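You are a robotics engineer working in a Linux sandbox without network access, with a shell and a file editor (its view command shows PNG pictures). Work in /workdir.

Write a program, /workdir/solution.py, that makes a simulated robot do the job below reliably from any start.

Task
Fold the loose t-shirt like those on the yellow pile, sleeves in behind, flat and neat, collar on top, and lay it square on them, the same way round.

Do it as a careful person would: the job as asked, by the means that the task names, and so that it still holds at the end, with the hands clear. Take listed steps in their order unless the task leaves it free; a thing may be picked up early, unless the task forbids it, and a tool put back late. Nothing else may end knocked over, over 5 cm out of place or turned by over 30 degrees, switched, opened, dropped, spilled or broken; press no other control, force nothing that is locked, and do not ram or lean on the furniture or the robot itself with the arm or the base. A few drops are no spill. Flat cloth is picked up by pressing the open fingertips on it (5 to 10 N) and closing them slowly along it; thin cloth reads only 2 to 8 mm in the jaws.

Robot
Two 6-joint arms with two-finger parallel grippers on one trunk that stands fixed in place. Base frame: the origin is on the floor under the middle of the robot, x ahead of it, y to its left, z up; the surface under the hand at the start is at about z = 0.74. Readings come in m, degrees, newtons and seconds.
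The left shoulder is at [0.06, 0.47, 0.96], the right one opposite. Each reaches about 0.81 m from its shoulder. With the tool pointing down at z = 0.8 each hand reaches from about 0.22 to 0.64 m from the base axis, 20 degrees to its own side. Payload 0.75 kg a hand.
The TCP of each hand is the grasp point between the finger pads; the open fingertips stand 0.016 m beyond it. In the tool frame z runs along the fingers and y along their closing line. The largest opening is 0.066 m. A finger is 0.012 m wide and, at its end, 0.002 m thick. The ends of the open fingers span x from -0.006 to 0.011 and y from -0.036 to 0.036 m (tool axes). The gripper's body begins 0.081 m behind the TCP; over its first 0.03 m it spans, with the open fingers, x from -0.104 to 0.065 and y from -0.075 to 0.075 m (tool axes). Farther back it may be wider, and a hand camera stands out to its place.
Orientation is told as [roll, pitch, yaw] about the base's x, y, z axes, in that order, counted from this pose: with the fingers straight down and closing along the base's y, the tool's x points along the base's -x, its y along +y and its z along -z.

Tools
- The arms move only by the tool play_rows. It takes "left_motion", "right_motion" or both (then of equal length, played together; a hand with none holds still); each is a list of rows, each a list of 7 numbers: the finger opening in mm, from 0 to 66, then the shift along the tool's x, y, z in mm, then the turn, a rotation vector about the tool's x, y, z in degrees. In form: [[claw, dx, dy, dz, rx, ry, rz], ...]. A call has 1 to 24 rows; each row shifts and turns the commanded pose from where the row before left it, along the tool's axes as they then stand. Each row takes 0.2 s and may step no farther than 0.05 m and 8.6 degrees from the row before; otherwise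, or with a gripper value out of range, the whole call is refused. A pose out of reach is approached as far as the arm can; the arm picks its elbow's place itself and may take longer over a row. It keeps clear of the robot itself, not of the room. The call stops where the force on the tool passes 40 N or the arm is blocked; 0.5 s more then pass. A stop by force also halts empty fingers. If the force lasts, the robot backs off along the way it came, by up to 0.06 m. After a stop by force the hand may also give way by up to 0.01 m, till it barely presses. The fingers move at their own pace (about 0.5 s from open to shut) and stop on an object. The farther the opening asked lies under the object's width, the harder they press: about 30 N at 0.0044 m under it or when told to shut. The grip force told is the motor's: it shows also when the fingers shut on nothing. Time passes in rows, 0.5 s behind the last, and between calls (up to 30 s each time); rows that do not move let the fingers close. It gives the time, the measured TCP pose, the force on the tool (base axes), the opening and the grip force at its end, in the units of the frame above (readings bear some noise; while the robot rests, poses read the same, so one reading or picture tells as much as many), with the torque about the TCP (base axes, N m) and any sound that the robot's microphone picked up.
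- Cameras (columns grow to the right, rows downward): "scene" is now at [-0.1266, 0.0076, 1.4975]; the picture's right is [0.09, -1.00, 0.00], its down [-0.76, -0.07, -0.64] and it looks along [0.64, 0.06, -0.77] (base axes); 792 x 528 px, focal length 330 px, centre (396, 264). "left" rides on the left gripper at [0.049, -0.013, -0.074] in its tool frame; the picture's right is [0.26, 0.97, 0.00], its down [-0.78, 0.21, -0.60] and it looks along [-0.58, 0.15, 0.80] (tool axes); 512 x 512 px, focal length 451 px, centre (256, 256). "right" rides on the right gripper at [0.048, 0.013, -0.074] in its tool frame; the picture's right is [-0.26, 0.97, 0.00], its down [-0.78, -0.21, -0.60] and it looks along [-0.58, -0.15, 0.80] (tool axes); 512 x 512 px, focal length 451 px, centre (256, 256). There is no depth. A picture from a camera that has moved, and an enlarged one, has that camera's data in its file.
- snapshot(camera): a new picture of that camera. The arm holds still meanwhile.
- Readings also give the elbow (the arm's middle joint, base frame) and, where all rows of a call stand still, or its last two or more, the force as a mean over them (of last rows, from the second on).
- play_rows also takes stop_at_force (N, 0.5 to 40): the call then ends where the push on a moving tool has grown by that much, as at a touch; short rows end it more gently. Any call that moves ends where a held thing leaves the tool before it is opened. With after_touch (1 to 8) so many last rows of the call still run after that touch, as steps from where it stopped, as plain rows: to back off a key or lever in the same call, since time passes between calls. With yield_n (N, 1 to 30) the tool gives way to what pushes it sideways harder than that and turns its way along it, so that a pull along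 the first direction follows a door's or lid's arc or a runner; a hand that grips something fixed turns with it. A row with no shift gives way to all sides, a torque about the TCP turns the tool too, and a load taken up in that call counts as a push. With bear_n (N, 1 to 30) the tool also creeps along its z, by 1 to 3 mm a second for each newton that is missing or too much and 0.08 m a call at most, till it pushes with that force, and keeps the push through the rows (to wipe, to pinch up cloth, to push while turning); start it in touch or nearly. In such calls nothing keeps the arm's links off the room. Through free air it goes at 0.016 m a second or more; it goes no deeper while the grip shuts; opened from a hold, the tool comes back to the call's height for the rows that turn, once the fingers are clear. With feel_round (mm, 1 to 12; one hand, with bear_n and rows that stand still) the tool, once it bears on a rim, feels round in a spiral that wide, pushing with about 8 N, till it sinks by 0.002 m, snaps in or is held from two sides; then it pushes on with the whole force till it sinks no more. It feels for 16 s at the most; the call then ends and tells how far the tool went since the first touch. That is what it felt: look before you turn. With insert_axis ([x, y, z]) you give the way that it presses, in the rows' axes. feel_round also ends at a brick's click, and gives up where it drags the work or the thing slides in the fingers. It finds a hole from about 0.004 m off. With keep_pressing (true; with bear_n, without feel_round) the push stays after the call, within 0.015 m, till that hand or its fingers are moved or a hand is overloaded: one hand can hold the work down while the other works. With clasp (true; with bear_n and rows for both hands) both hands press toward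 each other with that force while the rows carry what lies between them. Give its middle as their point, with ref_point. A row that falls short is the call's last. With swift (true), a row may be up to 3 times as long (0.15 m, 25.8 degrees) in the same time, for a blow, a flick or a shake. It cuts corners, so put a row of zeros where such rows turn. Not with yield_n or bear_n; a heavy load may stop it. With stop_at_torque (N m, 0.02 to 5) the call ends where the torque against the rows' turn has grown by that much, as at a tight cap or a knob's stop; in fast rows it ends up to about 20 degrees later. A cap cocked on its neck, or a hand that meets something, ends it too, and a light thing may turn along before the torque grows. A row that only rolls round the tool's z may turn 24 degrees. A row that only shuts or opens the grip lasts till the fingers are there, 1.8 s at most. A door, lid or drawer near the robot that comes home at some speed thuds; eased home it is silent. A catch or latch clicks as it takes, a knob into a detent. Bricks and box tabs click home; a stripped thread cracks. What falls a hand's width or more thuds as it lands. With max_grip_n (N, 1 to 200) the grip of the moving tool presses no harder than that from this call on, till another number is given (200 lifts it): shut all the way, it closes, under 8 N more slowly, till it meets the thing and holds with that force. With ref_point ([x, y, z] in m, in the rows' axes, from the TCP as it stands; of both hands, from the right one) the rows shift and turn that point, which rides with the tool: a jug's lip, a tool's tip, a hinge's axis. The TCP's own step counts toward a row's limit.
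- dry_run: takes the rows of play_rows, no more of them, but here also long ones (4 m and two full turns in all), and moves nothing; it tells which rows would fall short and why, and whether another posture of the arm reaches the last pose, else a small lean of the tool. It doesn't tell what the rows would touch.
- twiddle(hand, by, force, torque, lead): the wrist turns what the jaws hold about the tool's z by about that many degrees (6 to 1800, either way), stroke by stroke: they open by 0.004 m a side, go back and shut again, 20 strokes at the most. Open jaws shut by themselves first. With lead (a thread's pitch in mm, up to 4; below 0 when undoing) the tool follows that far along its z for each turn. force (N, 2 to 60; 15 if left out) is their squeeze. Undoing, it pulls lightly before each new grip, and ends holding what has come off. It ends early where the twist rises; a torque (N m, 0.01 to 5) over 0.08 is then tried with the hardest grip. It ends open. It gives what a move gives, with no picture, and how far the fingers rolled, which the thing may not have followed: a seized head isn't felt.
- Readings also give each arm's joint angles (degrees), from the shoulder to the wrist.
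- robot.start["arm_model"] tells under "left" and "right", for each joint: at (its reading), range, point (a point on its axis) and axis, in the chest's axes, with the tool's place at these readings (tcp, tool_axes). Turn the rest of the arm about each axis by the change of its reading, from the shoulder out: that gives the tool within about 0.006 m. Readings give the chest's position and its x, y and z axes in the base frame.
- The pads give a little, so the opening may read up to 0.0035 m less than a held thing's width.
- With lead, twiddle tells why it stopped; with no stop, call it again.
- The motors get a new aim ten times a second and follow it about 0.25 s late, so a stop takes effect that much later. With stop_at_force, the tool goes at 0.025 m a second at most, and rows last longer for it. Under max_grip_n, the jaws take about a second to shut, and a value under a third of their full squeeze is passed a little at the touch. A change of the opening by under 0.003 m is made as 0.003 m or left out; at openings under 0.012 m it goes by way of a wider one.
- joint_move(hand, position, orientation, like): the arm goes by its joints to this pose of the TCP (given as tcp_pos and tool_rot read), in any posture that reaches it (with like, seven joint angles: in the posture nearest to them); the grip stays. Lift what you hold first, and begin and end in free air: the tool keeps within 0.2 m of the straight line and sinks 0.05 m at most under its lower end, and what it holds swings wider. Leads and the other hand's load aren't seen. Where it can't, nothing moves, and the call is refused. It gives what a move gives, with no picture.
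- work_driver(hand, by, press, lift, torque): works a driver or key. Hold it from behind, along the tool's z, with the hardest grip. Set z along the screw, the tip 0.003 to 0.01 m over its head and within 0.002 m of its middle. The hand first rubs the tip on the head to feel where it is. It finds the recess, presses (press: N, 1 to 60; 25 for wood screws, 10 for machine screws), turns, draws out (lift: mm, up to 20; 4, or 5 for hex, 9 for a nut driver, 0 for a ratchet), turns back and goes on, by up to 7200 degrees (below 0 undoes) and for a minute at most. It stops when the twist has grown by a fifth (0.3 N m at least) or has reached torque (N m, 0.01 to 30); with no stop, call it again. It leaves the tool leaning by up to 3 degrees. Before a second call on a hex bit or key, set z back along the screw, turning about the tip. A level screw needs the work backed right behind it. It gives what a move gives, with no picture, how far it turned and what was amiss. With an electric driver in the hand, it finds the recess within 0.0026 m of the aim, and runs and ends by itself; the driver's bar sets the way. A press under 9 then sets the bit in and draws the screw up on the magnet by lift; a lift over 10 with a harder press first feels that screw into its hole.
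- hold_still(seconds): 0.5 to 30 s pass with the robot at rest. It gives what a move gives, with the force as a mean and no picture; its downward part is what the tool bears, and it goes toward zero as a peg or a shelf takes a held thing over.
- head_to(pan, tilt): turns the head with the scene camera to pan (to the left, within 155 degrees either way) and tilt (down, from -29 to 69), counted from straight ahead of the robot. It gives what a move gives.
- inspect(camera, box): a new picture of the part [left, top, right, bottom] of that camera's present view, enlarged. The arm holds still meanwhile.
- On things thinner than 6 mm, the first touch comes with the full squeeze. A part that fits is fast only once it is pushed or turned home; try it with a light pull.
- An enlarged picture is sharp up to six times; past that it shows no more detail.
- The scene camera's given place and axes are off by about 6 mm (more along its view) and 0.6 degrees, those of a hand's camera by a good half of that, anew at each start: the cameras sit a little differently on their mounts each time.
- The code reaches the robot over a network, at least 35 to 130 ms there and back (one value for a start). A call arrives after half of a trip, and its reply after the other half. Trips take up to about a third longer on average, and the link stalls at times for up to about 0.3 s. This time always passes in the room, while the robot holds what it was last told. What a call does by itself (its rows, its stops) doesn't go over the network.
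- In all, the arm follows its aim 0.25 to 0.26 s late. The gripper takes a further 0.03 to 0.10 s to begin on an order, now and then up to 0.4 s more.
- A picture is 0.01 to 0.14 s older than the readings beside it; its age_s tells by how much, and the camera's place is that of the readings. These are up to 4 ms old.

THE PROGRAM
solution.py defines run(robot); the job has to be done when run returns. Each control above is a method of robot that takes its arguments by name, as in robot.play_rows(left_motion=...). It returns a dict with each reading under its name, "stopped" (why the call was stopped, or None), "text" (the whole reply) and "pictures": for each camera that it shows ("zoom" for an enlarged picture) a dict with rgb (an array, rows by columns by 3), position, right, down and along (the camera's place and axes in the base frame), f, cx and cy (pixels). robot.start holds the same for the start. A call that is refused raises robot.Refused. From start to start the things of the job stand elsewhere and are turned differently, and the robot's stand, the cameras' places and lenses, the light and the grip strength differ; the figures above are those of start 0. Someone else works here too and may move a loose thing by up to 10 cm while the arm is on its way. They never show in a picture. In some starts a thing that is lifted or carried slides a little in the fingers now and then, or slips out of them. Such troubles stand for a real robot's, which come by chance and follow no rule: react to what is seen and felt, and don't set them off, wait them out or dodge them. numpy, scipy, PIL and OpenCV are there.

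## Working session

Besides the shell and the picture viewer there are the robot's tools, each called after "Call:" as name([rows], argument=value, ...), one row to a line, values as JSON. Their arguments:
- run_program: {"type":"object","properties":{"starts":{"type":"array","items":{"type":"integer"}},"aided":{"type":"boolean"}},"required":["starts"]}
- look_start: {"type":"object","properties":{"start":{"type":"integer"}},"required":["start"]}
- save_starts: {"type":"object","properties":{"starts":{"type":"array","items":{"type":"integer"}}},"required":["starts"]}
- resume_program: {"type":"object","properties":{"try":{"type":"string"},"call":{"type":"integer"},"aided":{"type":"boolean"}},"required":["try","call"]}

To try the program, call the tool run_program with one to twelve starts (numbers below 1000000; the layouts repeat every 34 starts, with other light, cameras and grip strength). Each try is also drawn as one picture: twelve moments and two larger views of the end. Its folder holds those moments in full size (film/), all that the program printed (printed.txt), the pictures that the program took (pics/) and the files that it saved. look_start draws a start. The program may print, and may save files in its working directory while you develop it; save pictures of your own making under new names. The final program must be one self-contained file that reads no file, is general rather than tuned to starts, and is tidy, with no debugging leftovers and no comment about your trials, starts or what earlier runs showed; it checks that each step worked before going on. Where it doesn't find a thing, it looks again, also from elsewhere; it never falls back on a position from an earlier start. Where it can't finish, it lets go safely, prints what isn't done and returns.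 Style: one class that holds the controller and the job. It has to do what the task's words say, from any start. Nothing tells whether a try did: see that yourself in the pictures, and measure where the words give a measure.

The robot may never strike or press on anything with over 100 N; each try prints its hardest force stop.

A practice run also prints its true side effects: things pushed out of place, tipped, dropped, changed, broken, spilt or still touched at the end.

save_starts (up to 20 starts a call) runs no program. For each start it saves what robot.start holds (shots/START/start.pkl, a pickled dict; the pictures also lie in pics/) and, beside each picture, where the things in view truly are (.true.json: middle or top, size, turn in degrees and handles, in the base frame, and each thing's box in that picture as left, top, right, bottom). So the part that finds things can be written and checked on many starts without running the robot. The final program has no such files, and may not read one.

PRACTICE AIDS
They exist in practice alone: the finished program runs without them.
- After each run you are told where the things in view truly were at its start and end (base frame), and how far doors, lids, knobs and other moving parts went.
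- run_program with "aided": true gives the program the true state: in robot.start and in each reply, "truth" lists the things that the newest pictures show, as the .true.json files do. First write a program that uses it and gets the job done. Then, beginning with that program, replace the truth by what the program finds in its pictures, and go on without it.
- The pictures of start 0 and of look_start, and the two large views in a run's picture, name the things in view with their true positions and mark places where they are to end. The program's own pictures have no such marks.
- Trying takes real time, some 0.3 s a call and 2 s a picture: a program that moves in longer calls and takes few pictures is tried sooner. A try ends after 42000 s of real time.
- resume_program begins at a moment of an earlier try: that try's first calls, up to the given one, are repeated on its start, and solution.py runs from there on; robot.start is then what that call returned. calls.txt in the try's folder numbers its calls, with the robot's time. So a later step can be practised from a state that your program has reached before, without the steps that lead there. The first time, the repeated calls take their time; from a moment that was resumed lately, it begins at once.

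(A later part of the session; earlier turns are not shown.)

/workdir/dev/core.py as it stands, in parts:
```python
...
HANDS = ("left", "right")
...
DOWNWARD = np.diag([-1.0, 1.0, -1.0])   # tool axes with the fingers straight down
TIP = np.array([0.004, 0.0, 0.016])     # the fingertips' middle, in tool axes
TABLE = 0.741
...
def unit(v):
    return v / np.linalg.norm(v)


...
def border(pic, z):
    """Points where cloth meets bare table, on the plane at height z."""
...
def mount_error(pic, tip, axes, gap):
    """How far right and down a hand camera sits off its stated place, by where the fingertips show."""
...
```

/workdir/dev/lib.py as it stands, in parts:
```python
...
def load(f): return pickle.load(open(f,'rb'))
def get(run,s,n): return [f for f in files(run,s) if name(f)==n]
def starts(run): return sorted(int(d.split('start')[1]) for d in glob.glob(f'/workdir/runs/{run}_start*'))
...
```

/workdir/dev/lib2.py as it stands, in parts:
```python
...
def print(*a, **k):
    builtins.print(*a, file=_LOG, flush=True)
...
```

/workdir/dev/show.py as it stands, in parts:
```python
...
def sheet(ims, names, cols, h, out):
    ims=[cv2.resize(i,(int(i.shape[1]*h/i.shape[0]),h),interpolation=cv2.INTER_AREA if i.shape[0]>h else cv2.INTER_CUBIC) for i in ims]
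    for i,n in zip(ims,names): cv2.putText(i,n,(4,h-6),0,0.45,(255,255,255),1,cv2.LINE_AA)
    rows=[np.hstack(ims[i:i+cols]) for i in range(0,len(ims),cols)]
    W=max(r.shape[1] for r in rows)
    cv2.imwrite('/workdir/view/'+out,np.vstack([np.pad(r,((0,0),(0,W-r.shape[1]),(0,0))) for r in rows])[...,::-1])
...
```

View /workdir/view/a.png

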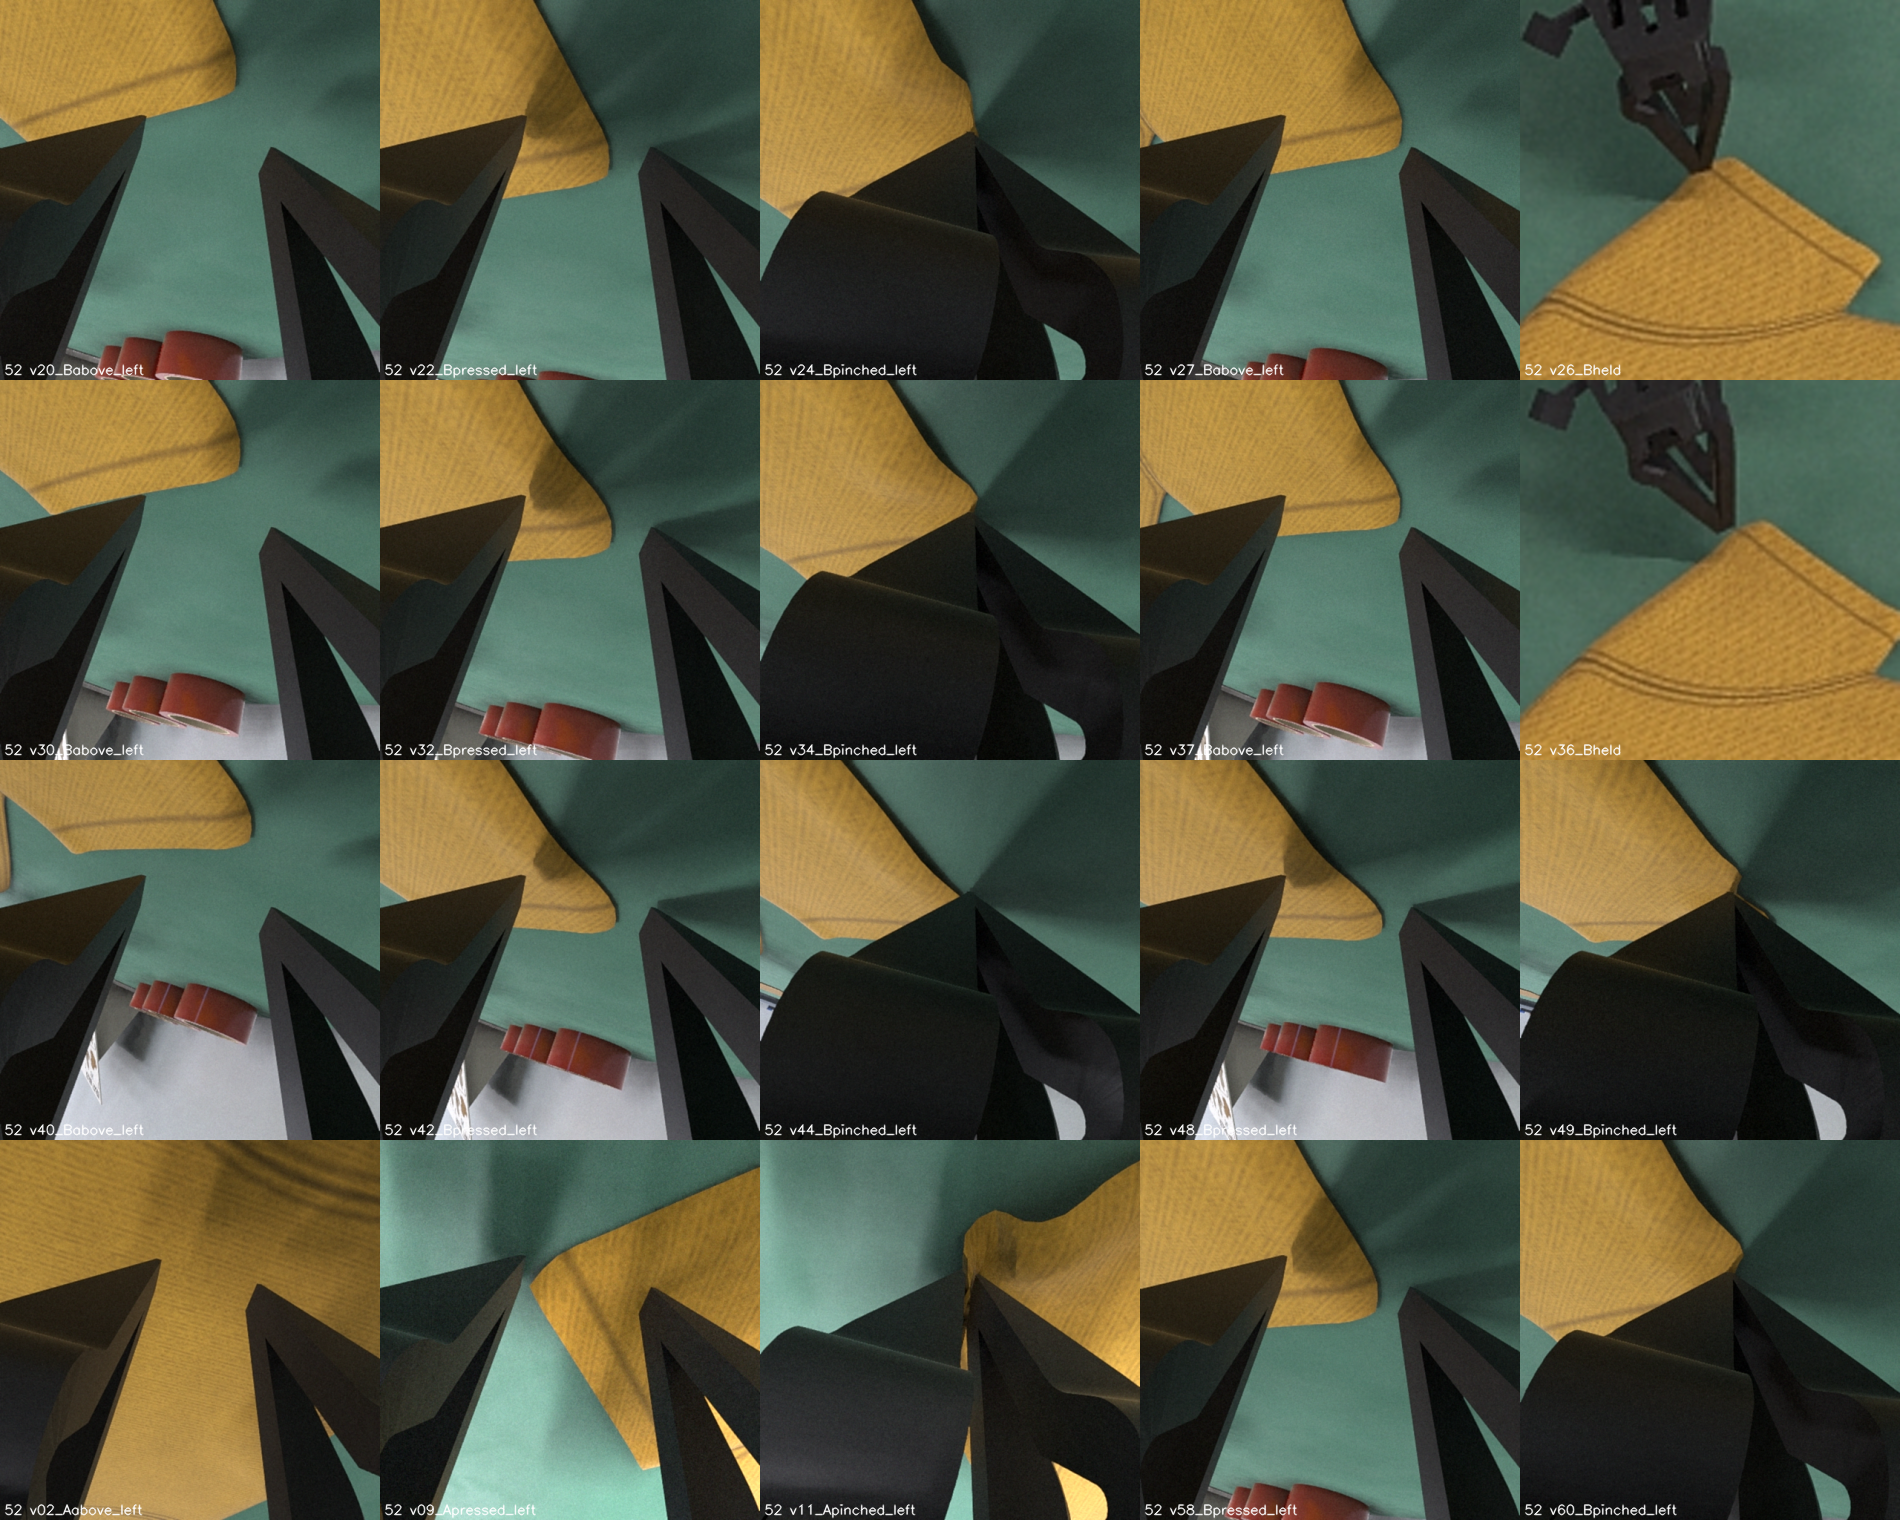

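```bash
cd /workdir/dev; cat lib.py; cat > t50.py <<'E'
from lib import *; from core import *
np.set_printoptions(precision=0,suppress=True,linewidth=250)
def pose(r,h):
    ax=Rotation.from_euler("xyz",r[h+"_tool_rot"],degrees=True).as_matrix()@DOWNWARD
    return r[h+'_tcp_pos']+ax@TIP,ax
st,h=sys.argv[2],sys.argv[3]
for run in sys.argv[1].split(','):
  for s in starts(run):
    for a,b in zip(get(run,s,f'{st}pressed_{h}'),get(run,s,f'{st}pinched_{h}')):
        A,B=load(a)['read'],load(b)['read']; o=[]
        for r in (A,B):
            t,ax=pose(r,h); o.append(f"z{1000*(t[2]-TABLE):.0f} ly{np.degrees(np.arcsin(ax[2,1])):.1f} lx{np.degrees(np.arcsin(ax[2,0])):.0f} F{r[h+'_wrist_force'][2]:.0f}")
        print(run,s,(1000*t[:2]).round(),'|',' | '.join(o),'| g',round(1000*B[h+'_finger_gap'],1),'grip',B[h+'_finger_force'], 'MISS'*(B[h+'_finger_gap']<.0008))
E
python3 t50.py 016,017,018,019 B left | sed 's/\. */./g'
```

```text
import glob,pickle,sys,numpy as np,cv2
np.set_printoptions(precision=3,suppress=True,linewidth=220)
def files(run,s): return sorted(glob.glob(f'/workdir/runs/{run}_start{s}/v*.pkl'),key=lambda f:int(f.split('/')[-1][1:].split('_')[0]))
def name(f): return f.split('/')[-1][:-4].split('_',1)[1]
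def load(f): return pickle.load(open(f,'rb'))
def get(run,s,n): return [f for f in files(run,s) if name(f)==n]
def starts(run): return sorted(int(d.split('start')[1]) for d in glob.glob(f'/workdir/runs/{run}_start*'))
def top(pic,x0=0.15,x1=0.85,y0=-0.3,y1=0.35,z=0.744,cell=0.001):
    from core import project
    x,y=np.meshgrid(np.arange(x1,x0,-cell),np.arange(y1,y0,-cell),indexing='ij')
    uv=project(pic,np.stack([x,y,np.full_like(x,z)],-1)).astype(np.float32)
    im=cv2.remap(pic['rgb'],uv[...,0],uv[...,1],cv2.INTER_LINEAR)
    def dots(P,c,r=1):
        for p in np.atleast_2d(P): cv2.circle(im,(int((y1-p[1])/cell),int((x1-p[0])/cell)),r,c,-1)
    return im,dots
016 0 [590.153.] | z0 ly-3.0 lx-19 F4 | z1 ly-2.9 lx-20 F7 | g 1.8 grip 20.2 
016 3 [587.154.] | z2 ly-3.1 lx-17 F7 | z3 ly-2.7 lx-18 F13 | g 2.9 grip 24.3 
016 4 [587.157.] | z-1 ly-2.7 lx-16 F3 | z-0 ly-2.5 lx-17 F8 | g 0.0 grip 2.3 MISS
016 4 [599.151.] | z-1 ly-4.6 lx-22 F2 | z-0 ly-4.4 lx-23 F10 | g 0.0 grip 7.5 MISS
016 4 [588.161.] | z-0 ly-5.9 lx-16 F11 | z-1 ly-5.8 lx-17 F11 | g 2.0 grip 16.9 
016 6 [586.157.] | z1 ly-2.5 lx-16 F4 | z0 ly-2.5 lx-16 F11 | g 1.8 grip 26.3 
016 7 [585.154.] | z1 ly-2.9 lx-16 F8 | z2 ly-2.5 lx-16 F7 | g 2.6 grip 14.7 
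016 8 [598.158.] | z2 ly-3.5 lx-22 F15 | z1 ly-2.9 lx-22 F8 | g 2.7 grip 23.8 
016 9 [589.144.] | z2 ly-2.9 lx-21 F3 | z2 ly-2.9 lx-21 F7 | g 2.2 grip 31.1 
016 10 [590.153.] | z3 ly-2.8 lx-19 F11 | z3 ly-2.6 lx-19 F8 | g 2.5 grip 25.5 
016 13 [583.149.] | z-1 ly-2.6 lx-17 F2 | z-4 ly-3.0 lx-18 F6 | g 1.8 grip 22.3 
016 15 [593.150.] | z2 ly-2.7 lx-20 F6 | z1 ly-2.5 lx-21 F9 | g 2.2 grip 33.6 
016 16 [600.144.] | z7 ly-3.1 lx-25 F17 | z8 ly-2.6 lx-26 F11 | g 2.6 grip 17.3 
016 19 [607.147.] | z9 ly-2.6 lx-28 F12 | z10 ly-2.6 lx-28 F8 | g 2.2 grip 18.8 
017 1 [596.152.] | z4 ly-3.2 lx-22 F14 | z4 ly-2.7 lx-22 F11 | g 2.5 grip 20.1 
017 2 [585.152.] | z1 ly-2.8 lx-18 F6 | z1 ly-2.8 lx-18 F9 | g 2.5 grip 26.4 
017 4 [593.152.] | z-0 ly-2.8 lx-20 F5 | z-0 ly-2.5 lx-21 F6 | g 2.3 grip 13.8 
017 4 [581.144.] | z1 ly-2.7 lx-16 F2 | z-1 ly-2.4 lx-17 F7 | g 2.5 grip 22.8 
017 5 [579.162.] | z-2 ly-2.9 lx-12 F1 | z-3 ly-2.6 lx-12 F10 | g 1.7 grip 24.8 
017 8 [599.155.] | z2 ly-3.1 lx-22 F15 | z1 ly-2.7 lx-23 F9 | g 2.3 grip 24.5 
017 11 [584.155.] | z-1 ly-2.9 lx-16 F3 | z-1 ly-2.8 lx-16 F7 | g 0.0 grip 2.1 MISS
017 11 [584.161.] | z-1 ly-4.8 lx-13 F5 | z-1 ly-4.8 lx-14 F12 | g 2.4 grip 8.6 
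017 12 [588.162.] | z2 ly-2.9 lx-16 F10 | z3 ly-2.4 lx-16 F9 | g 2.9 grip 20.9 
017 13 [586.149.] | z-2 ly-2.9 lx-18 F2 | z-5 ly-2.8 lx-19 F6 | g 2.2 grip 20.1 
017 14 [592.152.] | z6 ly-2.6 lx-19 F7 | z6 ly-2.6 lx-19 F10 | g 2.6 grip 12.0 
017 17 [600.149.] | z8 ly-3.1 lx-25 F12 | z9 ly-3.1 lx-26 F12 | g 2.5 grip 17.5 
017 18 [586.157.] | z-1 ly-2.7 lx-16 F4 | z-2 ly-2.6 lx-17 F7 | g 2.0 grip 33.5 
017 19 [605.153.] | z9 ly-2.6 lx-26 F10 | z9 ly-2.8 lx-26 F9 | g 2.4 grip 24.2 
018 0 [590.149.] | z0 ly-2.6 lx-20 F4 | z0 ly-2.5 lx-21 F8 | g 1.8 grip 15.1 
018 3 [589.150.] | z3 ly-2.8 lx-20 F5 | z3 ly-2.7 lx-20 F9 | g 2.6 grip 17.6 
018 4 [583.162.] | z-0 ly-2.5 lx-14 F4 | z-1 ly-2.5 lx-14 F10 | g 2.3 grip 12.7 
018 5 [581.160.] | z-1 ly-2.9 lx-14 F2 | z-3 ly-2.7 lx-14 F10 | g 2.3 grip 19.1 
018 6 [585.162.] | z1 ly-2.7 lx-15 F3 | z1 ly-2.5 lx-15 F7 | g 0.0 grip 9.8 MISS
018 6 [595.153.] | z1 ly-4.8 lx-21 F2 | z1 ly-4.7 lx-21 F7 | g 2.2 grip 25.4 
018 8 [598.159.] | z2 ly-3.2 lx-20 F16 | z1 ly-2.6 lx-21 F8 | g 2.5 grip 10.5 
018 9 [594.160.] | z1 ly-2.8 lx-18 F4 | z1 ly-2.5 lx-19 F12 | g 1.9 grip 23.1 
018 10 [592.150.] | z3 ly-2.6 lx-20 F7 | z4 ly-2.5 lx-20 F8 | g 2.7 grip 25.3 
018 11 [588.171.] | z-1 ly-3.0 lx-14 F2 | z-1 ly-2.8 lx-14 F10 | g 1.8 grip 21.8 
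018 13 [585.147.] | z-3 ly-3.1 lx-18 F1 | z-5 ly-2.9 lx-19 F9 | g 2.2 grip 21.9 
018 15 [593.157.] | z1 ly-2.5 lx-19 F4 | z1 ly-2.5 lx-20 F8 | g 2.5 grip 17.0 
018 16 [603.140.] | z8 ly-3.1 lx-28 F16 | z9 ly-2.6 lx-28 F10 | g 2.9 grip 14.8 
019 35 [587.160.] | z4 ly-3.2 lx-16 F8 | z4 ly-3.0 lx-17 F10 | g 2.7 grip 17.0 
019 36 [591.159.] | z1 ly-3.0 lx-17 F8 | z1 ly-2.5 lx-18 F6 | g 2.5 grip 19.1 
019 39 [581.167.] | z-3 ly-3.2 lx-13 F5 | z-3 ly-2.8 lx-13 F10 | g 2.2 grip 18.6 
019 41 [590.151.] | z2 ly-2.9 lx-20 F5 | z2 ly-3.0 lx-20 F8 | g 2.2 grip 16.3 
019 45 [588.149.] | z-1 ly-2.7 lx-18 F2 | z-1 ly-2.6 lx-19 F6 | g 2.2 grip 10.6 
019 46 [591.155.] | z3 ly-2.8 lx-18 F4 | z3 ly-2.5 lx-19 F12 | g 2.7 grip 32.8 
019 47 [576.152.] | z-0 ly-2.6 lx-14 F2 | z-4 ly-2.7 lx-14 F8 | g 2.0 grip 11.8 
019 48 [593.163.] | z6 ly-2.8 lx-19 F12 | z6 ly-2.7 lx-19 F8 | g 2.9 grip 12.8 
019 50 [592.157.] | z6 ly-2.4 lx-19 F9 | z6 ly-2.6 lx-19 F10 | g 2.9 grip 14.7 
019 51 [596.154.] | z7 ly-2.4 lx-22 F12 | z8 ly-2.5 lx-22 F6 | g 2.4 grip 27.9 
019 52 [581.152.] | z-1 ly-2.7 lx-15 F6 | z-2 ly-2.3 lx-16 F9 | g 0.0 grip 25.7 MISS
019 52 [597.144.] | z-0 ly-4.5 lx-23 F1 | z-3 ly-4.6 lx-24 F11 | g 0.0 grip 25.8 MISS
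019 52 [604.137.] | z-0 ly-6.0 lx-33 F2 | z-5 ly-6.2 lx-34 F3 | g 0.0 grip 26.0 MISS
019 52 [609.127.] | z-2 ly-2.0 lx-34 F3 | z-3 ly-1.0 lx-35 F8 | g 0.0 grip 4.6 MISS
019 52 [593.155.] | z-1 ly-5.7 lx-19 F12 | z-3 ly-5.3 lx-20 F10 | g 0.0 grip 2.1 MISS
019 52 [598.148.] | z-1 ly-7.4 lx-23 F5 | z-3 ly-7.1 lx-24 F4 | g 0.0 grip 26.2 MISS
019 53 [604.143.] | z9 ly-3.4 lx-27 F15 | z10 ly-2.9 lx-28 F11 | g 2.2 grip 29.8 
```

```bash
cd /workdir/dev; for a in "A left" "A right" "B right" "H left" "H right" "L left" "L right"; do echo "== $a"; python3 t50.py 014,015,016,017,018,019 $a | sed 's/\. */./g' > /tmp/o.txt; wc -l < /tmp/o.txt; grep -A1 MISS /tmp/o.txt; done; echo; python3 t50.py 012,013,014,015 B left | sed 's/\. */./g' > /tmp/o.txt;  wc -l < /tmp/o.txt; grep -A1 MISS /tmp/o.txt; ls ../runs | cut -c1-3 | uniq -c | tr '\n' ' '
```

```text
== A left
71
== A right
71
== B right
78
018 15 [ 502.-169.] | z3 ly2.6 lx-1 F9 | z2 ly2.5 lx-1 F8 | g 0.0 grip 25.4 MISS
018 15 [ 498.-169.] | z3 ly4.5 lx-1 F13 | z3 ly4.8 lx-1 F9 | g 2.5 grip 30.5 
== H left
77
014 9 [278.95.] | z7 ly2.6 lx-38 F13 | z6 ly2.0 lx-38 F10 | g 0.0 grip 21.3 MISS
014 9 [287.49.] | z7 ly4.4 lx-38 F13 | z7 ly4.3 lx-38 F4 | g 4.3 grip 24.0 
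--
015 4 [284.78.] | z6 ly2.4 lx-38 F15 | z4 ly1.7 lx-38 F12 | g 0.3 grip 32.8 MISS
015 4 [278.57.] | z7 ly5.0 lx-38 F14 | z7 ly4.4 lx-38 F7 | g 8.3 grip 3.5 
--
016 13 [283.77.] | z4 ly2.6 lx-37 F1 | z1 ly2.2 lx-37 F1 | g 0.0 grip 24.0 MISS
016 13 [274.68.] | z4 ly4.5 lx-37 F1 | z1 ly4.2 lx-38 F4 | g 1.8 grip 22.0 
--
017 11 [275.77.] | z6 ly2.6 lx-38 F4 | z4 ly2.3 lx-38 F2 | g 0.0 grip 21.3 MISS
017 11 [274.73.] | z7 ly4.7 lx-38 F12 | z5 ly5.1 lx-39 F21 | g 0.6 grip 2.1 MISS
017 11 [286.43.] | z6 ly6.4 lx-37 F15 | z6 ly6.3 lx-38 F8 | g 3.9 grip 28.9 
--
017 13 [283.79.] | z4 ly2.6 lx-38 F2 | z1 ly2.3 lx-37 F2 | g 0.0 grip 23.5 MISS
017 13 [280.77.] | z4 ly4.7 lx-37 F2 | z1 ly4.6 lx-38 F5 | g 0.0 grip 24.0 MISS
017 13 [283.52.] | z2 ly6.6 lx-37 F6 | z3 ly6.6 lx-38 F8 | g 8.6 grip 3.4 
== H right
74
== L left
82
014 2 [315.-73.] | z24 ly13.3 lx-35 F2 | z19 ly12.5 lx-33 F-2 | g 0.0 grip 25.8 MISS
014 2 [317.-70.] | z24 ly15.3 lx-35 F2 | z20 ly14.8 lx-33 F-2 | g 0.0 grip 25.4 MISS
014 2 [322.-69.] | z9 ly17.6 lx-35 F13 | z4 ly17.6 lx-34 F5 | g 2.0 grip 33.7 
--
014 19 [328.-66.] | z17 ly13.6 lx-36 F6 | z14 ly13.3 lx-36 F-0 | g 0.0 grip 2.3 MISS
014 19 [314.-72.] | z20 ly15.5 lx-35 F2 | z16 ly14.6 lx-34 F-0 | g 0.0 grip 10.2 MISS
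014 19 [307.-68.] | z25 ly17.4 lx-34 F2 | z19 ly16.5 lx-33 F-3 | g 0.0 grip 26.0 MISS
014 19 [307.-76.] | z26 ly12.3 lx-35 F2 | z21 ly11.5 lx-34 F-2 | g 0.0 grip 23.7 MISS
014 19 [310.-74.] | z19 ly16.8 lx-35 F22 | z14 ly16.3 lx-35 F1 | g 0.0 grip 25.6 MISS
014 19 [320.-70.] | z20 ly19.9 lx-35 F20 | z15 ly19.3 lx-34 F3 | g 1.4 grip 23.0 
== L right
84
014 2 [ 317.-193.] | z16 ly-12.9 lx-36 F3 | z18 ly-12.1 lx-36 F-3 | g 0.0 grip 25.7 MISS
014 2 [ 323.-191.] | z27 ly-14.8 lx-36 F3 | z36 ly-13.7 lx-35 F-5 | g 0.0 grip 25.5 MISS
014 2 [ 323.-194.] | z37 ly-16.2 lx-35 F3 | z58 ly-15.3 lx-34 F-3 | g 0.0 grip 25.6 MISS
014 2 [ 323.-197.] | z39 ly-11.7 lx-36 F3 | z60 ly-10.2 lx-35 F-3 | g 0.0 grip 25.1 MISS
014 2 [ 326.-196.] | z26 ly-15.2 lx-34 F2 | z39 ly-14.2 lx-34 F-3 | g 0.0 grip 26.1 MISS
014 2 [ 324.-190.] | z48 ly-18.4 lx-34 F2 | z76 ly-16.5 lx-33 F-2 | g 0.0 grip 23.0 MISS
014 2 [ 326.-195.] | z9 ly-12.8 lx-36 F7 | z8 ly-12.0 lx-36 F4 | g 8.5 grip 4.9 
--
014 19 [ 320.-186.] | z21 ly-12.6 lx-36 F3 | z28 ly-11.9 lx-36 F-3 | g 0.0 grip 24.1 MISS
014 19 [ 315.-204.] | z37 ly-14.8 lx-35 F1 | z59 ly-14.0 lx-35 F-2 | g 0.0 grip 25.8 MISS
014 19 [ 313.-207.] | z46 ly-16.3 lx-35 F2 | z77 ly-15.4 lx-34 F-2 | g 0.0 grip 25.9 MISS
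014 19 [ 315.-206.] | z51 ly-11.9 lx-36 F2 | z83 ly-10.2 lx-35 F-4 | g 0.0 grip 25.6 MISS
014 19 [ 320.-203.] | z33 ly-15.1 lx-35 F3 | z53 ly-14.2 lx-35 F-2 | g 0.0 grip 26.2 MISS
014 19 [ 331.-208.] | z46 ly-18.2 lx-34 F2 | z76 ly-16.5 lx-34 F-3 | g 0.0 grip 25.7 MISS
015 0 [ 363.-188.] | z10 ly-6.1 lx-38 F15 | z13 ly-5.5 lx-38 F10 | g 7.0 grip 19.2 

49
      1 002       4 003       6 004      10 005      12 006      12 007      12 008      12 009      12 010      12 011      12 012      12 013      12 014      12 015      12 016      12 017      12 018      12 019 
```

```bash
cd /workdir/dev; cat > t51.py <<'E'
from show import *; from lib import *
import sys
ims=[];names=[]
for a in sys.argv[1:]:
    run,s,i=a.split(':')
    for n in ('Bpressed_left','Bpinched_left'):
        d=load(get(run,int(s),n)[int(i)]); im=d['pic']['rgb'][90:300,160:420].astype(np.float32)/255
        ims.append((255*im**0.6).astype(np.uint8)); names.append(a+n[1:8])
sheet(ims,names,6,325,'a.png')
E
python3 t51.py 019:52:0 019:52:1 019:52:2 019:52:3 019:52:4 019:52:5 016:4:0 016:4:1 016:4:2 017:11:0 017:11:1 019:45:0 018:6:0 018:6:1 019:53:0
```

```text
(no output)
```

View /workdir/view/a.png

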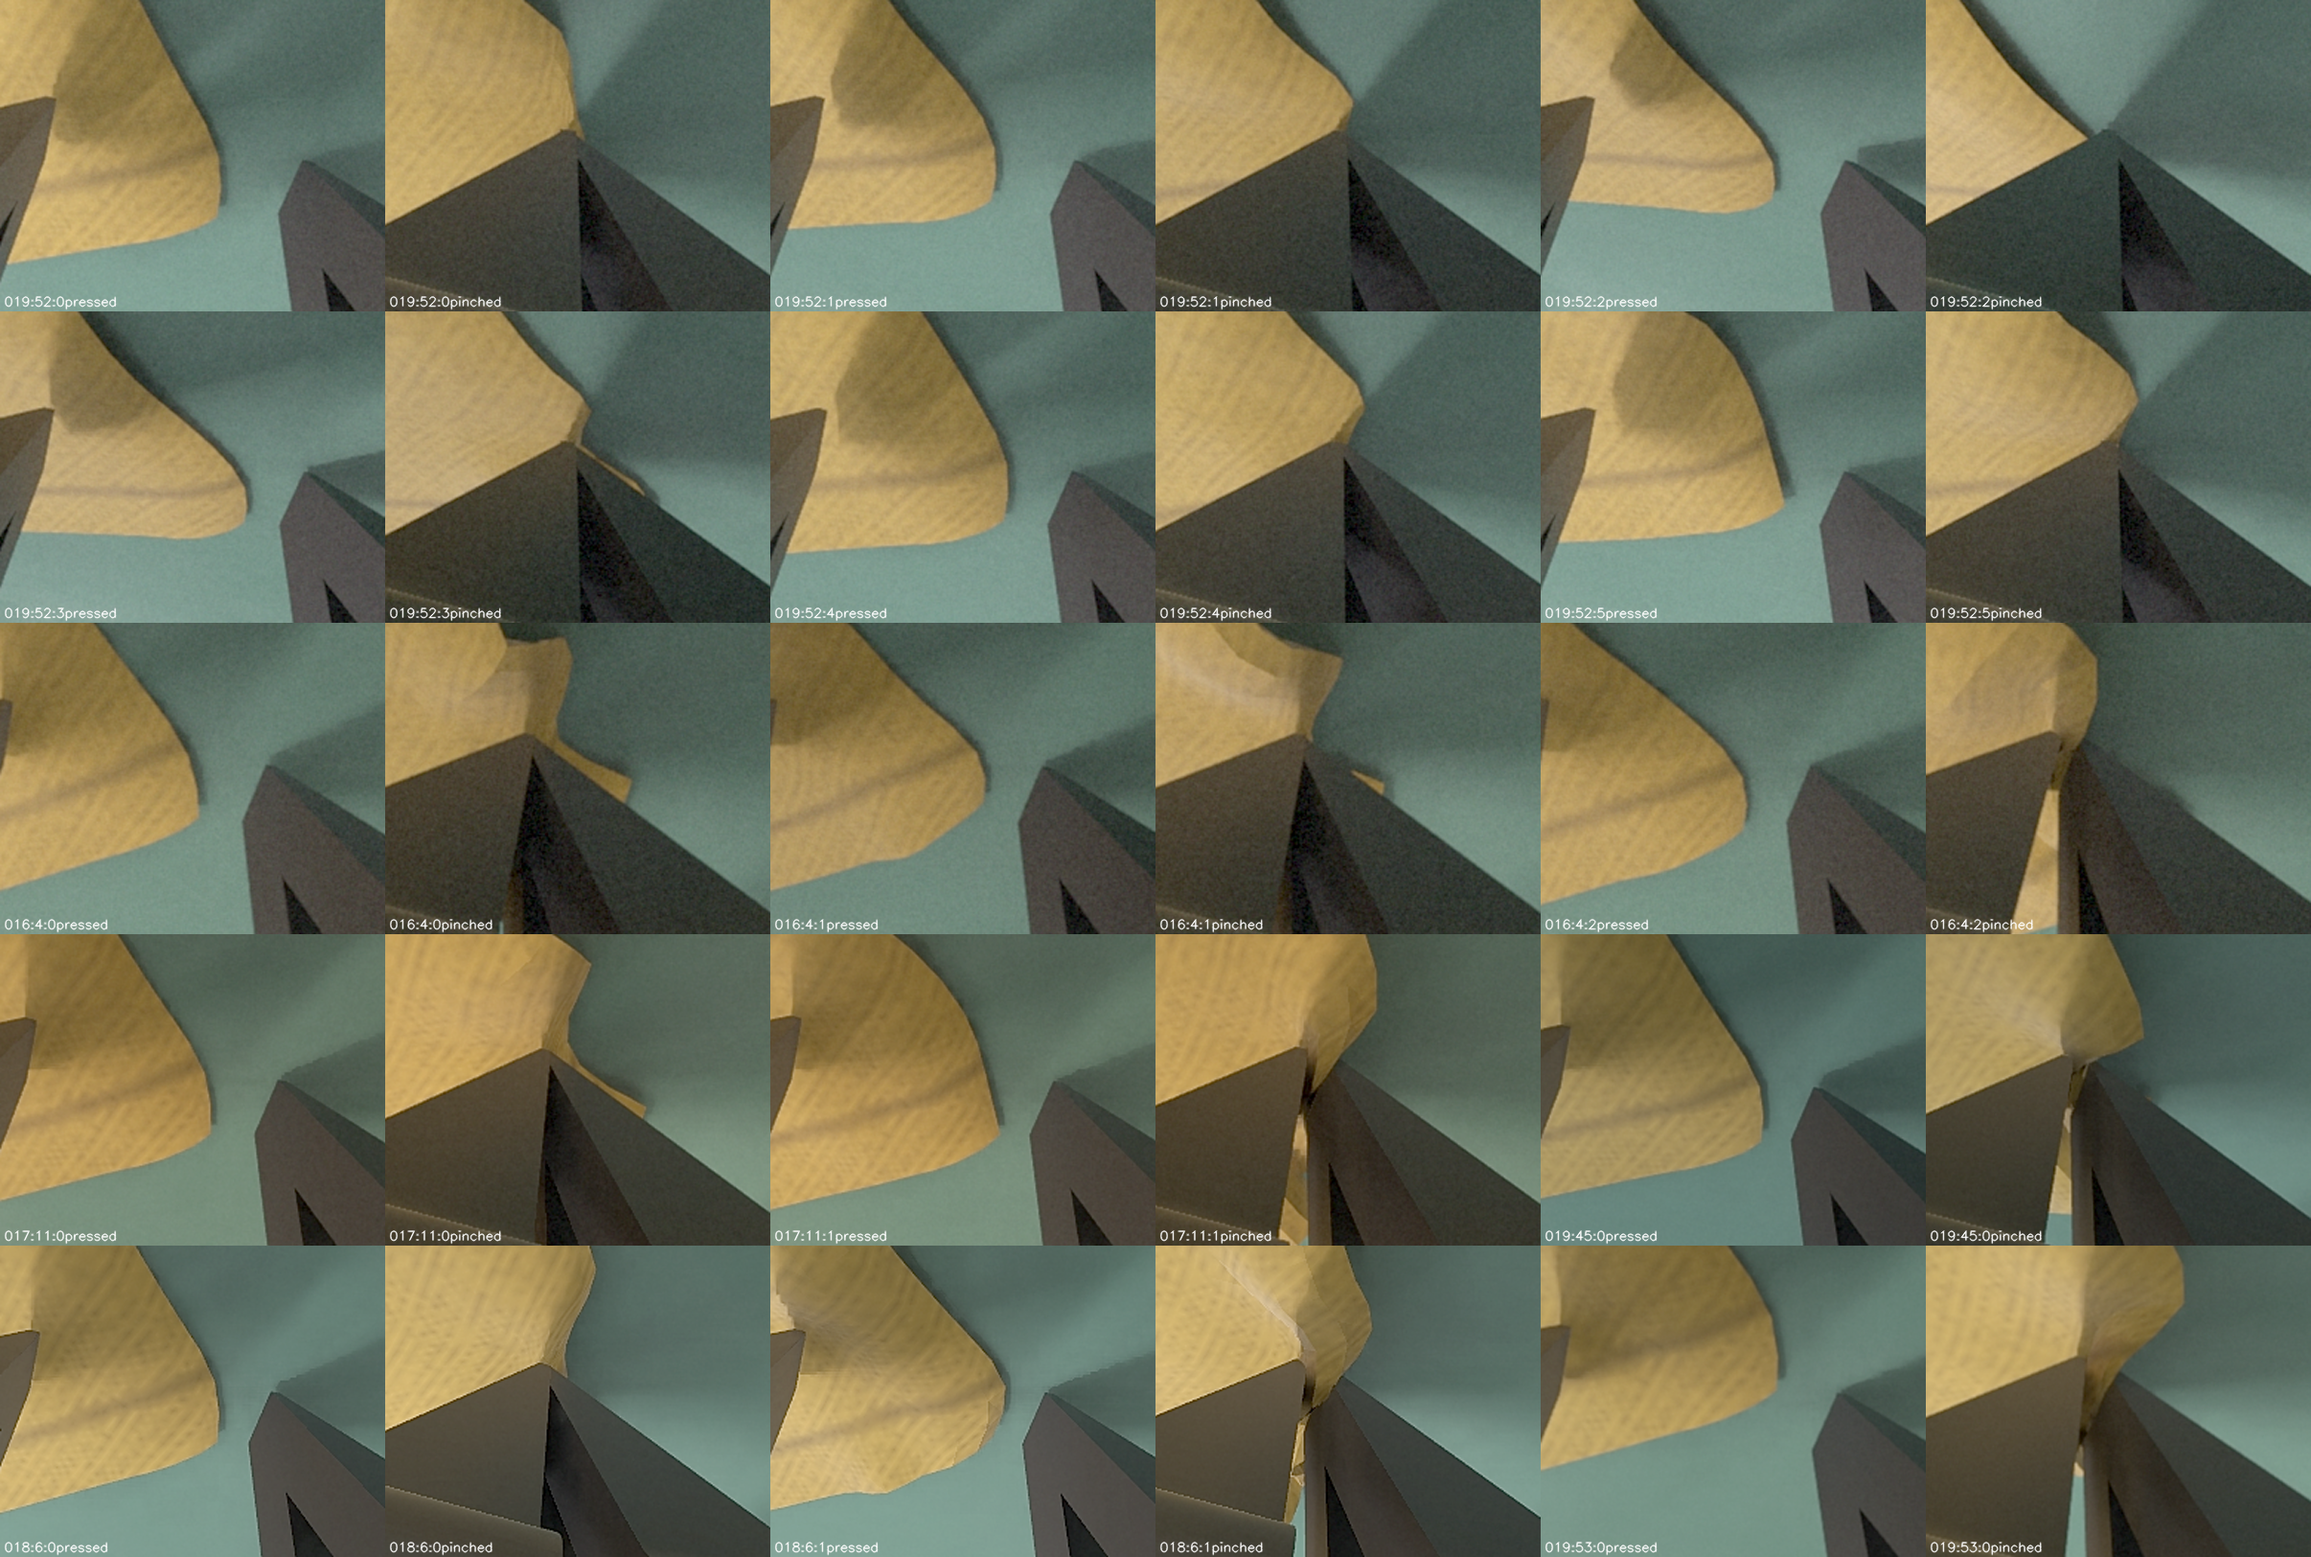

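```bash
cd /workdir/dev; ls job*.py core*.py; cat > t52.py <<'E'
"""cuff corner relative to the fingertips when pressed"""
from lib import *; from core import *
np.set_printoptions(precision=0,suppress=True,linewidth=250)
def pose(r,h):
    ax=Rotation.from_euler("xyz",r[h+"_tool_rot"],degrees=True).as_matrix()@DOWNWARD
    return r[h+'_tcp_pos']+ax@TIP,ax
st,h=sys.argv[2],sys.argv[3]
for run in sys.argv[1].split(','):
  R=[]
  for s in starts(run):
    es=[mount_error(d['pic'],*pose(d['read'],h),d['read'][h+'_finger_gap']) for d in map(load,get(run,s,f'Apressed_{h}')+get(run,s,f'Bpressed_{h}'))]
    es=[e for e in es if e is not None]
    if not es: continue
    e=np.median(es,0)
    for a,b in zip(get(run,s,f'{st}pressed_{h}'),get(run,s,f'{st}pinched_{h}')):
        d=load(a); pic=dict(d['pic']); pic['position']=pic['position']+e[0]*pic['right']+e[1]*pic['down']
        t,ax=pose(d['read'],h); z=t[2]-0.007*abs(ax[2,0])
        P=border(pic,z+.001)-t[:2]; X=unit(ax[:2,0]); Y=unit(ax[:2,1]); P=P[np.linalg.norm(P,axis=1)<.05]
        if len(P)<5: continue
        q=np.c_[P@X,P@Y]; sg=-np.sign(q[np.abs(q[:,0])>.018,1].mean()); q[:,1]*=sg
        # corner: farthest along a direction between the normals
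        c=q[np.argmax(q[:,1]-0.45*q[:,0])]; g=load(b)['read'][h+'_finger_gap']
        R.append(f"{s}:{1000*c[0]:.0f},{1000*c[1]:.0f},L{-np.degrees(np.arcsin(ax[2,0])):.0f},d{abs(np.degrees(np.arcsin(ax[2,1]))):.1f},g{1000*g:.1f}"+'MISS'*(g<.0008))
  print(run,*R,sep='  ')
E
python3 t52.py 013,014,015,016,017,018,019 B left; python3 t52.py 018,019 A left
```

```text
core.py
core10.py
core13.py
core14.py
core15.py
core16.py
core18.py
core6.py
core8.py
core9.py
job.py
job10.py
job11.py
job13.py
job14.py
job15.py
job16.py
job17.py
job18.py
job6.py
job7.py
job8.py
job9.py
013  0:-9,14,L16,d3.1,g1.8  2:-4,14,L20,d3.3,g2.2  3:-2,12,L17,d2.7,g2.6  4:-6,15,L13,d2.6,g1.6  4:-17,9,L12,d2.6,g2.3  5:-9,12,L12,d2.9,g2.1  8:-2,14,L21,d3.6,g2.5  9:-0,13,L18,d3.0,g2.2  12:-3,12,L22,d3.6,g2.9  14:1,13,L17,d3.3,g2.4  16:4,12,L24,d3.0,g2.6
014  0:-6,14,L15,d2.9,g2.4  1:-0,14,L20,d3.2,g2.5  2:-6,13,L19,d2.9,g2.5  3:-4,12,L24,d2.8,g2.3  4:-8,11,L16,d2.6,g2.3  8:-2,14,L20,d3.1,g2.3  9:-5,14,L22,d3.1,g2.2  12:0,14,L17,d2.9,g2.4  14:1,12,L18,d3.2,g2.4  16:3,9,L26,d3.1,g2.2
015  0:-6,13,L18,d2.8,g1.8  3:-4,13,L15,d2.8,g2.3  4:-9,14,L15,d2.8,g2.0  5:-9,10,L12,d2.9,g2.3  8:-1,13,L22,d3.3,g2.5  9:-5,12,L20,d3.1,g2.4  12:-7,11,L16,d3.3,g2.7  14:-2,13,L18,d2.9,g2.6  16:1,11,L25,d3.2,g2.6
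016  0:-6,12,L19,d3.0,g1.8  3:-2,14,L17,d3.1,g2.9  4:-7,13,L16,d2.7,g0.0MISS  4:-20,8,L22,d4.6,g0.0MISS  4:-10,13,L16,d5.9,g2.0  6:-6,12,L16,d2.5,g1.8  8:-4,15,L22,d3.5,g2.7  10:0,14,L19,d2.8,g2.5  13:-9,13,L17,d2.6,g1.8  16:-1,10,L25,d3.1,g2.6
017  1:-2,12,L22,d3.2,g2.5  2:-7,15,L18,d2.8,g2.5  4:-11,9,L20,d2.8,g2.3  4:-4,11,L16,d2.7,g2.5  5:-8,10,L12,d2.9,g1.7  11:-7,11,L16,d2.9,g0.0MISS  11:-7,13,L13,d4.8,g2.4  12:-1,11,L16,d2.9,g2.9  14:2,13,L19,d2.6,g2.6  18:-5,13,L16,d2.7,g2.0
018  0:-8,11,L20,d2.6,g1.8  3:-2,12,L20,d2.8,g2.6  4:-4,14,L14,d2.5,g2.3  5:-4,10,L14,d2.9,g2.3  6:-5,13,L15,d2.7,g0.0MISS  6:-9,12,L21,d4.8,g2.2  8:-2,14,L20,d3.2,g2.5  9:-0,12,L18,d2.8,g1.9  10:-3,12,L20,d2.6,g2.7  11:-6,12,L14,d3.0,g1.8  13:-10,14,L18,d3.1,g2.2  15:-4,12,L19,d2.5,g2.5  16:4,11,L28,d3.1,g2.9
019  35:-6,12,L16,d3.2,g2.7  36:-9,11,L17,d3.0,g2.5  39:-14,11,L13,d3.2,g2.2  41:-7,15,L20,d2.9,g2.2  45:-7,13,L18,d2.7,g2.2  46:3,10,L18,d2.8,g2.7  47:-6,11,L14,d2.6,g2.0  48:-2,14,L19,d2.8,g2.9  50:-7,10,L19,d2.4,g2.9  51:-2,11,L22,d2.4,g2.4
018  0:-3,11,L1,d1.4,g2.8  3:-2,13,L1,d1.7,g2.3  4:-8,12,L0,d1.5,g2.3  5:-4,15,L0,d1.5,g2.7  6:-1,12,L1,d1.5,g2.6  8:-4,14,L0,d1.4,g2.9  9:-4,12,L1,d1.6,g2.7  10:-3,13,L1,d1.6,g2.7  11:-2,13,L1,d1.5,g2.4  13:-3,14,L1,d1.3,g3.2  15:-3,14,L0,d1.9,g2.5  16:-2,11,L0,d1.5,g2.6
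019  35:1,12,L1,d1.4,g2.5  36:-6,13,L0,d1.6,g2.3  39:-4,12,L1,d1.4,g2.9  41:-1,10,L1,d1.2,g2.5  45:-3,12,L0,d1.5,g2.2  46:0,15,L1,d1.8,g3.1  47:-3,13,L1,d1.6,g3.2  48:-1,7,L1,d1.4,g2.5  50:-6,12,L0,d1.8,g2.6  51:-2,12,L1,d1.9,g2.4
```

```bash
cd /workdir/runs; for d in 018_start* 019_start*; do echo -n "$d "; sed -n '/fold_second_side/,/fold_in_half/p' $d/log.txt | grep "^bring\|^widest" | tr '\n' ' ' | sed 's/  */ /g' | cut -c1-150; echo; done; cd ../dev; python3 - <<'E'
from lib import *; from core import *
def pose(r,h):
    ax=Rotation.from_euler("xyz",r[h+"_tool_rot"],degrees=True).as_matrix()@DOWNWARD
    return r[h+'_tcp_pos']+ax@TIP,ax
for s in starts('019'):
  for h in HANDS:
    es=[mount_error(d['pic'],*pose(d['read'],h),d['read'][h+'_finger_gap']) for n in 'ABHL' for d in map(load,get('019',s,f'{n}above_{h}'))]
    print(s,h,*['-' if e is None else (1000*e).round().astype(int) for e in es])
E
```

```text
018_start0 bring [ 0.186 -0.017 6. ] bring [ 0.003 -0.003 -0.75 ] widest 0.11778179127782701 

018_start10 bring [ 0.184 -0.021 3. ] bring [ 0.007 -0.002 0. ] widest 0.12109198649027139 

018_start11 bring [ 0.189 -0.022 3. ] bring [0.016 0.008 1.5 ] widest 0.11425637009547832 

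018_start13 bring [ 0.198 -0.011 3.75 ] bring [ 0.008 -0.008 0. ] widest 0.11475712031958082 

018_start15 bring [ 0.17 -0.003 3.39 ] bring [ 0.007 -0.006 0.75 ] widest 0.11783006080460906 

018_start16 bring [ 0.161 -0.012 -0.36 ] bring [ 0.007 -0. 0. ] widest 0.11638242434634463 

018_start3 bring [ 0.185 -0.013 4.11 ] bring [ 0.002 0.002 -0.75 ] widest 0.12103137096469276 

018_start4 bring [ 0.17 -0.023 1.89 ] bring [0.014 0.001 3. ] widest 0.12127594554254013 

018_start5 bring [ 0.183 -0.022 1.5 ] bring [0.003 0.001 0. ] widest 0.11804066925151749 

018_start6 bring [ 0.182 -0.012 5.25 ] bring [0.009 0. 0.75 ] widest 0.1301525001141383 

018_start8 bring [ 0.184 -0.006 3.75 ] bring [0.013 0.004 0. ] widest 0.1122851337907759 

018_start9 bring [ 0.18 -0.011 2.25 ] bring [0.01 0.014 0. ] widest 0.1191449714732106 

019_start35 bring [ 0.184 -0.01 1.86 ] bring [ 0.003 -0.001 0. ] widest 0.12168954958180042 

019_start36 bring [ 0.169 -0.02 2.61 ] bring [0.01 0.002 0. ] widest 0.11765440749165226 

019_start39 bring [ 0.193 -0.008 3.75 ] bring [ 0.001 0.002 -0.36 ] widest 0.11597789928231392 

019_start41 bring [ 0.184 -0.008 4.11 ] bring [ 0.009 -0.001 0. ] widest 0.11379535305345431 

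019_start45 bring [ 0.185 -0.004 6. ] bring [ 0.007 -0.004 0. ] widest 0.11260065241322956 

019_start46 bring [ 0.173 -0.023 3.39 ] bring [0.004 0.002 0. ] widest 0.12745486293954253 

019_start47 bring [ 0.192 -0.018 3.39 ] bring [ 0.007 -0.011 1.5 ] widest 0.11364328283513968 

019_start48 bring [ 0.178 -0.004 3. ] bring [0.009 0.007 0. ] widest 0.11621318625469988 

019_start50 bring [ 0.164 -0.027 1.5 ] bring [0.006 0.002 0.75 ] widest 0.11833847708626716 

019_start51 bring [ 0.178 -0.023 5.25 ] bring [ 0.002 0.001 -0.75 ] widest 0.12149919060285551 

019_start52 bring [ 0.188 -0.011 3. ] bring [ 0. -0.015 0.75 ] bring [ 0.009 -0.019 0. ] bring [ 0.016 -0.025 -1.5 ] bring [ 0.021 -0.031 -2.25 ] bring [ 0.009 -0

019_start53 bring [ 0.162 -0.021 -0.75 ] bring [ 0.004 -0. -0.36 ] widest 0.11759908364668961 

35 left [0 0] [0 0] [0 0] - [0 1]
35 right [0 0] [-1  1] [0 0] [0 0] [0 1]
36 left [0 0] - [0 0] - [0 0]
36 right [0 0] - - - [0 1]
39 left [0 0] [0 0] - - [0 0]
39 right [0 0] [ 1 -1] [0 0] - [1 0]
41 left [0 0] [0 0] - [0 1] [0 0]
41 right [0 0] [0 0] [0 0] - [0 0]
45 left [0 0] - [0 0] - [0 0]
45 right [0 0] [2 1] [0 0] [1 0] [2 1]
46 left [0 0] - [0 1] [-1  0] -
46 right [0 0] - [0 0] [0 0] [1 0]
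47 left [0 0] [0 0] - - -
47 right [0 0] - [1 0] - [1 1]
48 left [0 0] - [0 0] [0 0] -
48 right [0 0] - [1 0] - [1 1]
50 left [0 0] - [0 0] [0 0] [0 0]
50 right [0 0] - [0 0] - [1 1]
51 left [0 0] - [0 0] [0 0] [0 0]
51 right [0 0] - [1 0] [0 1] -
52 left [0 0] [0 1] - - - [ 0 -1] [-1  0] - - [0 1] - -
52 right [0 0] - [0 0] [ 0 -1] [0 0] [0 0]
53 left [0 0] - - [0 1] [0 1]
53 right [0 0] - [0 0] [0 0] [0 0]
```

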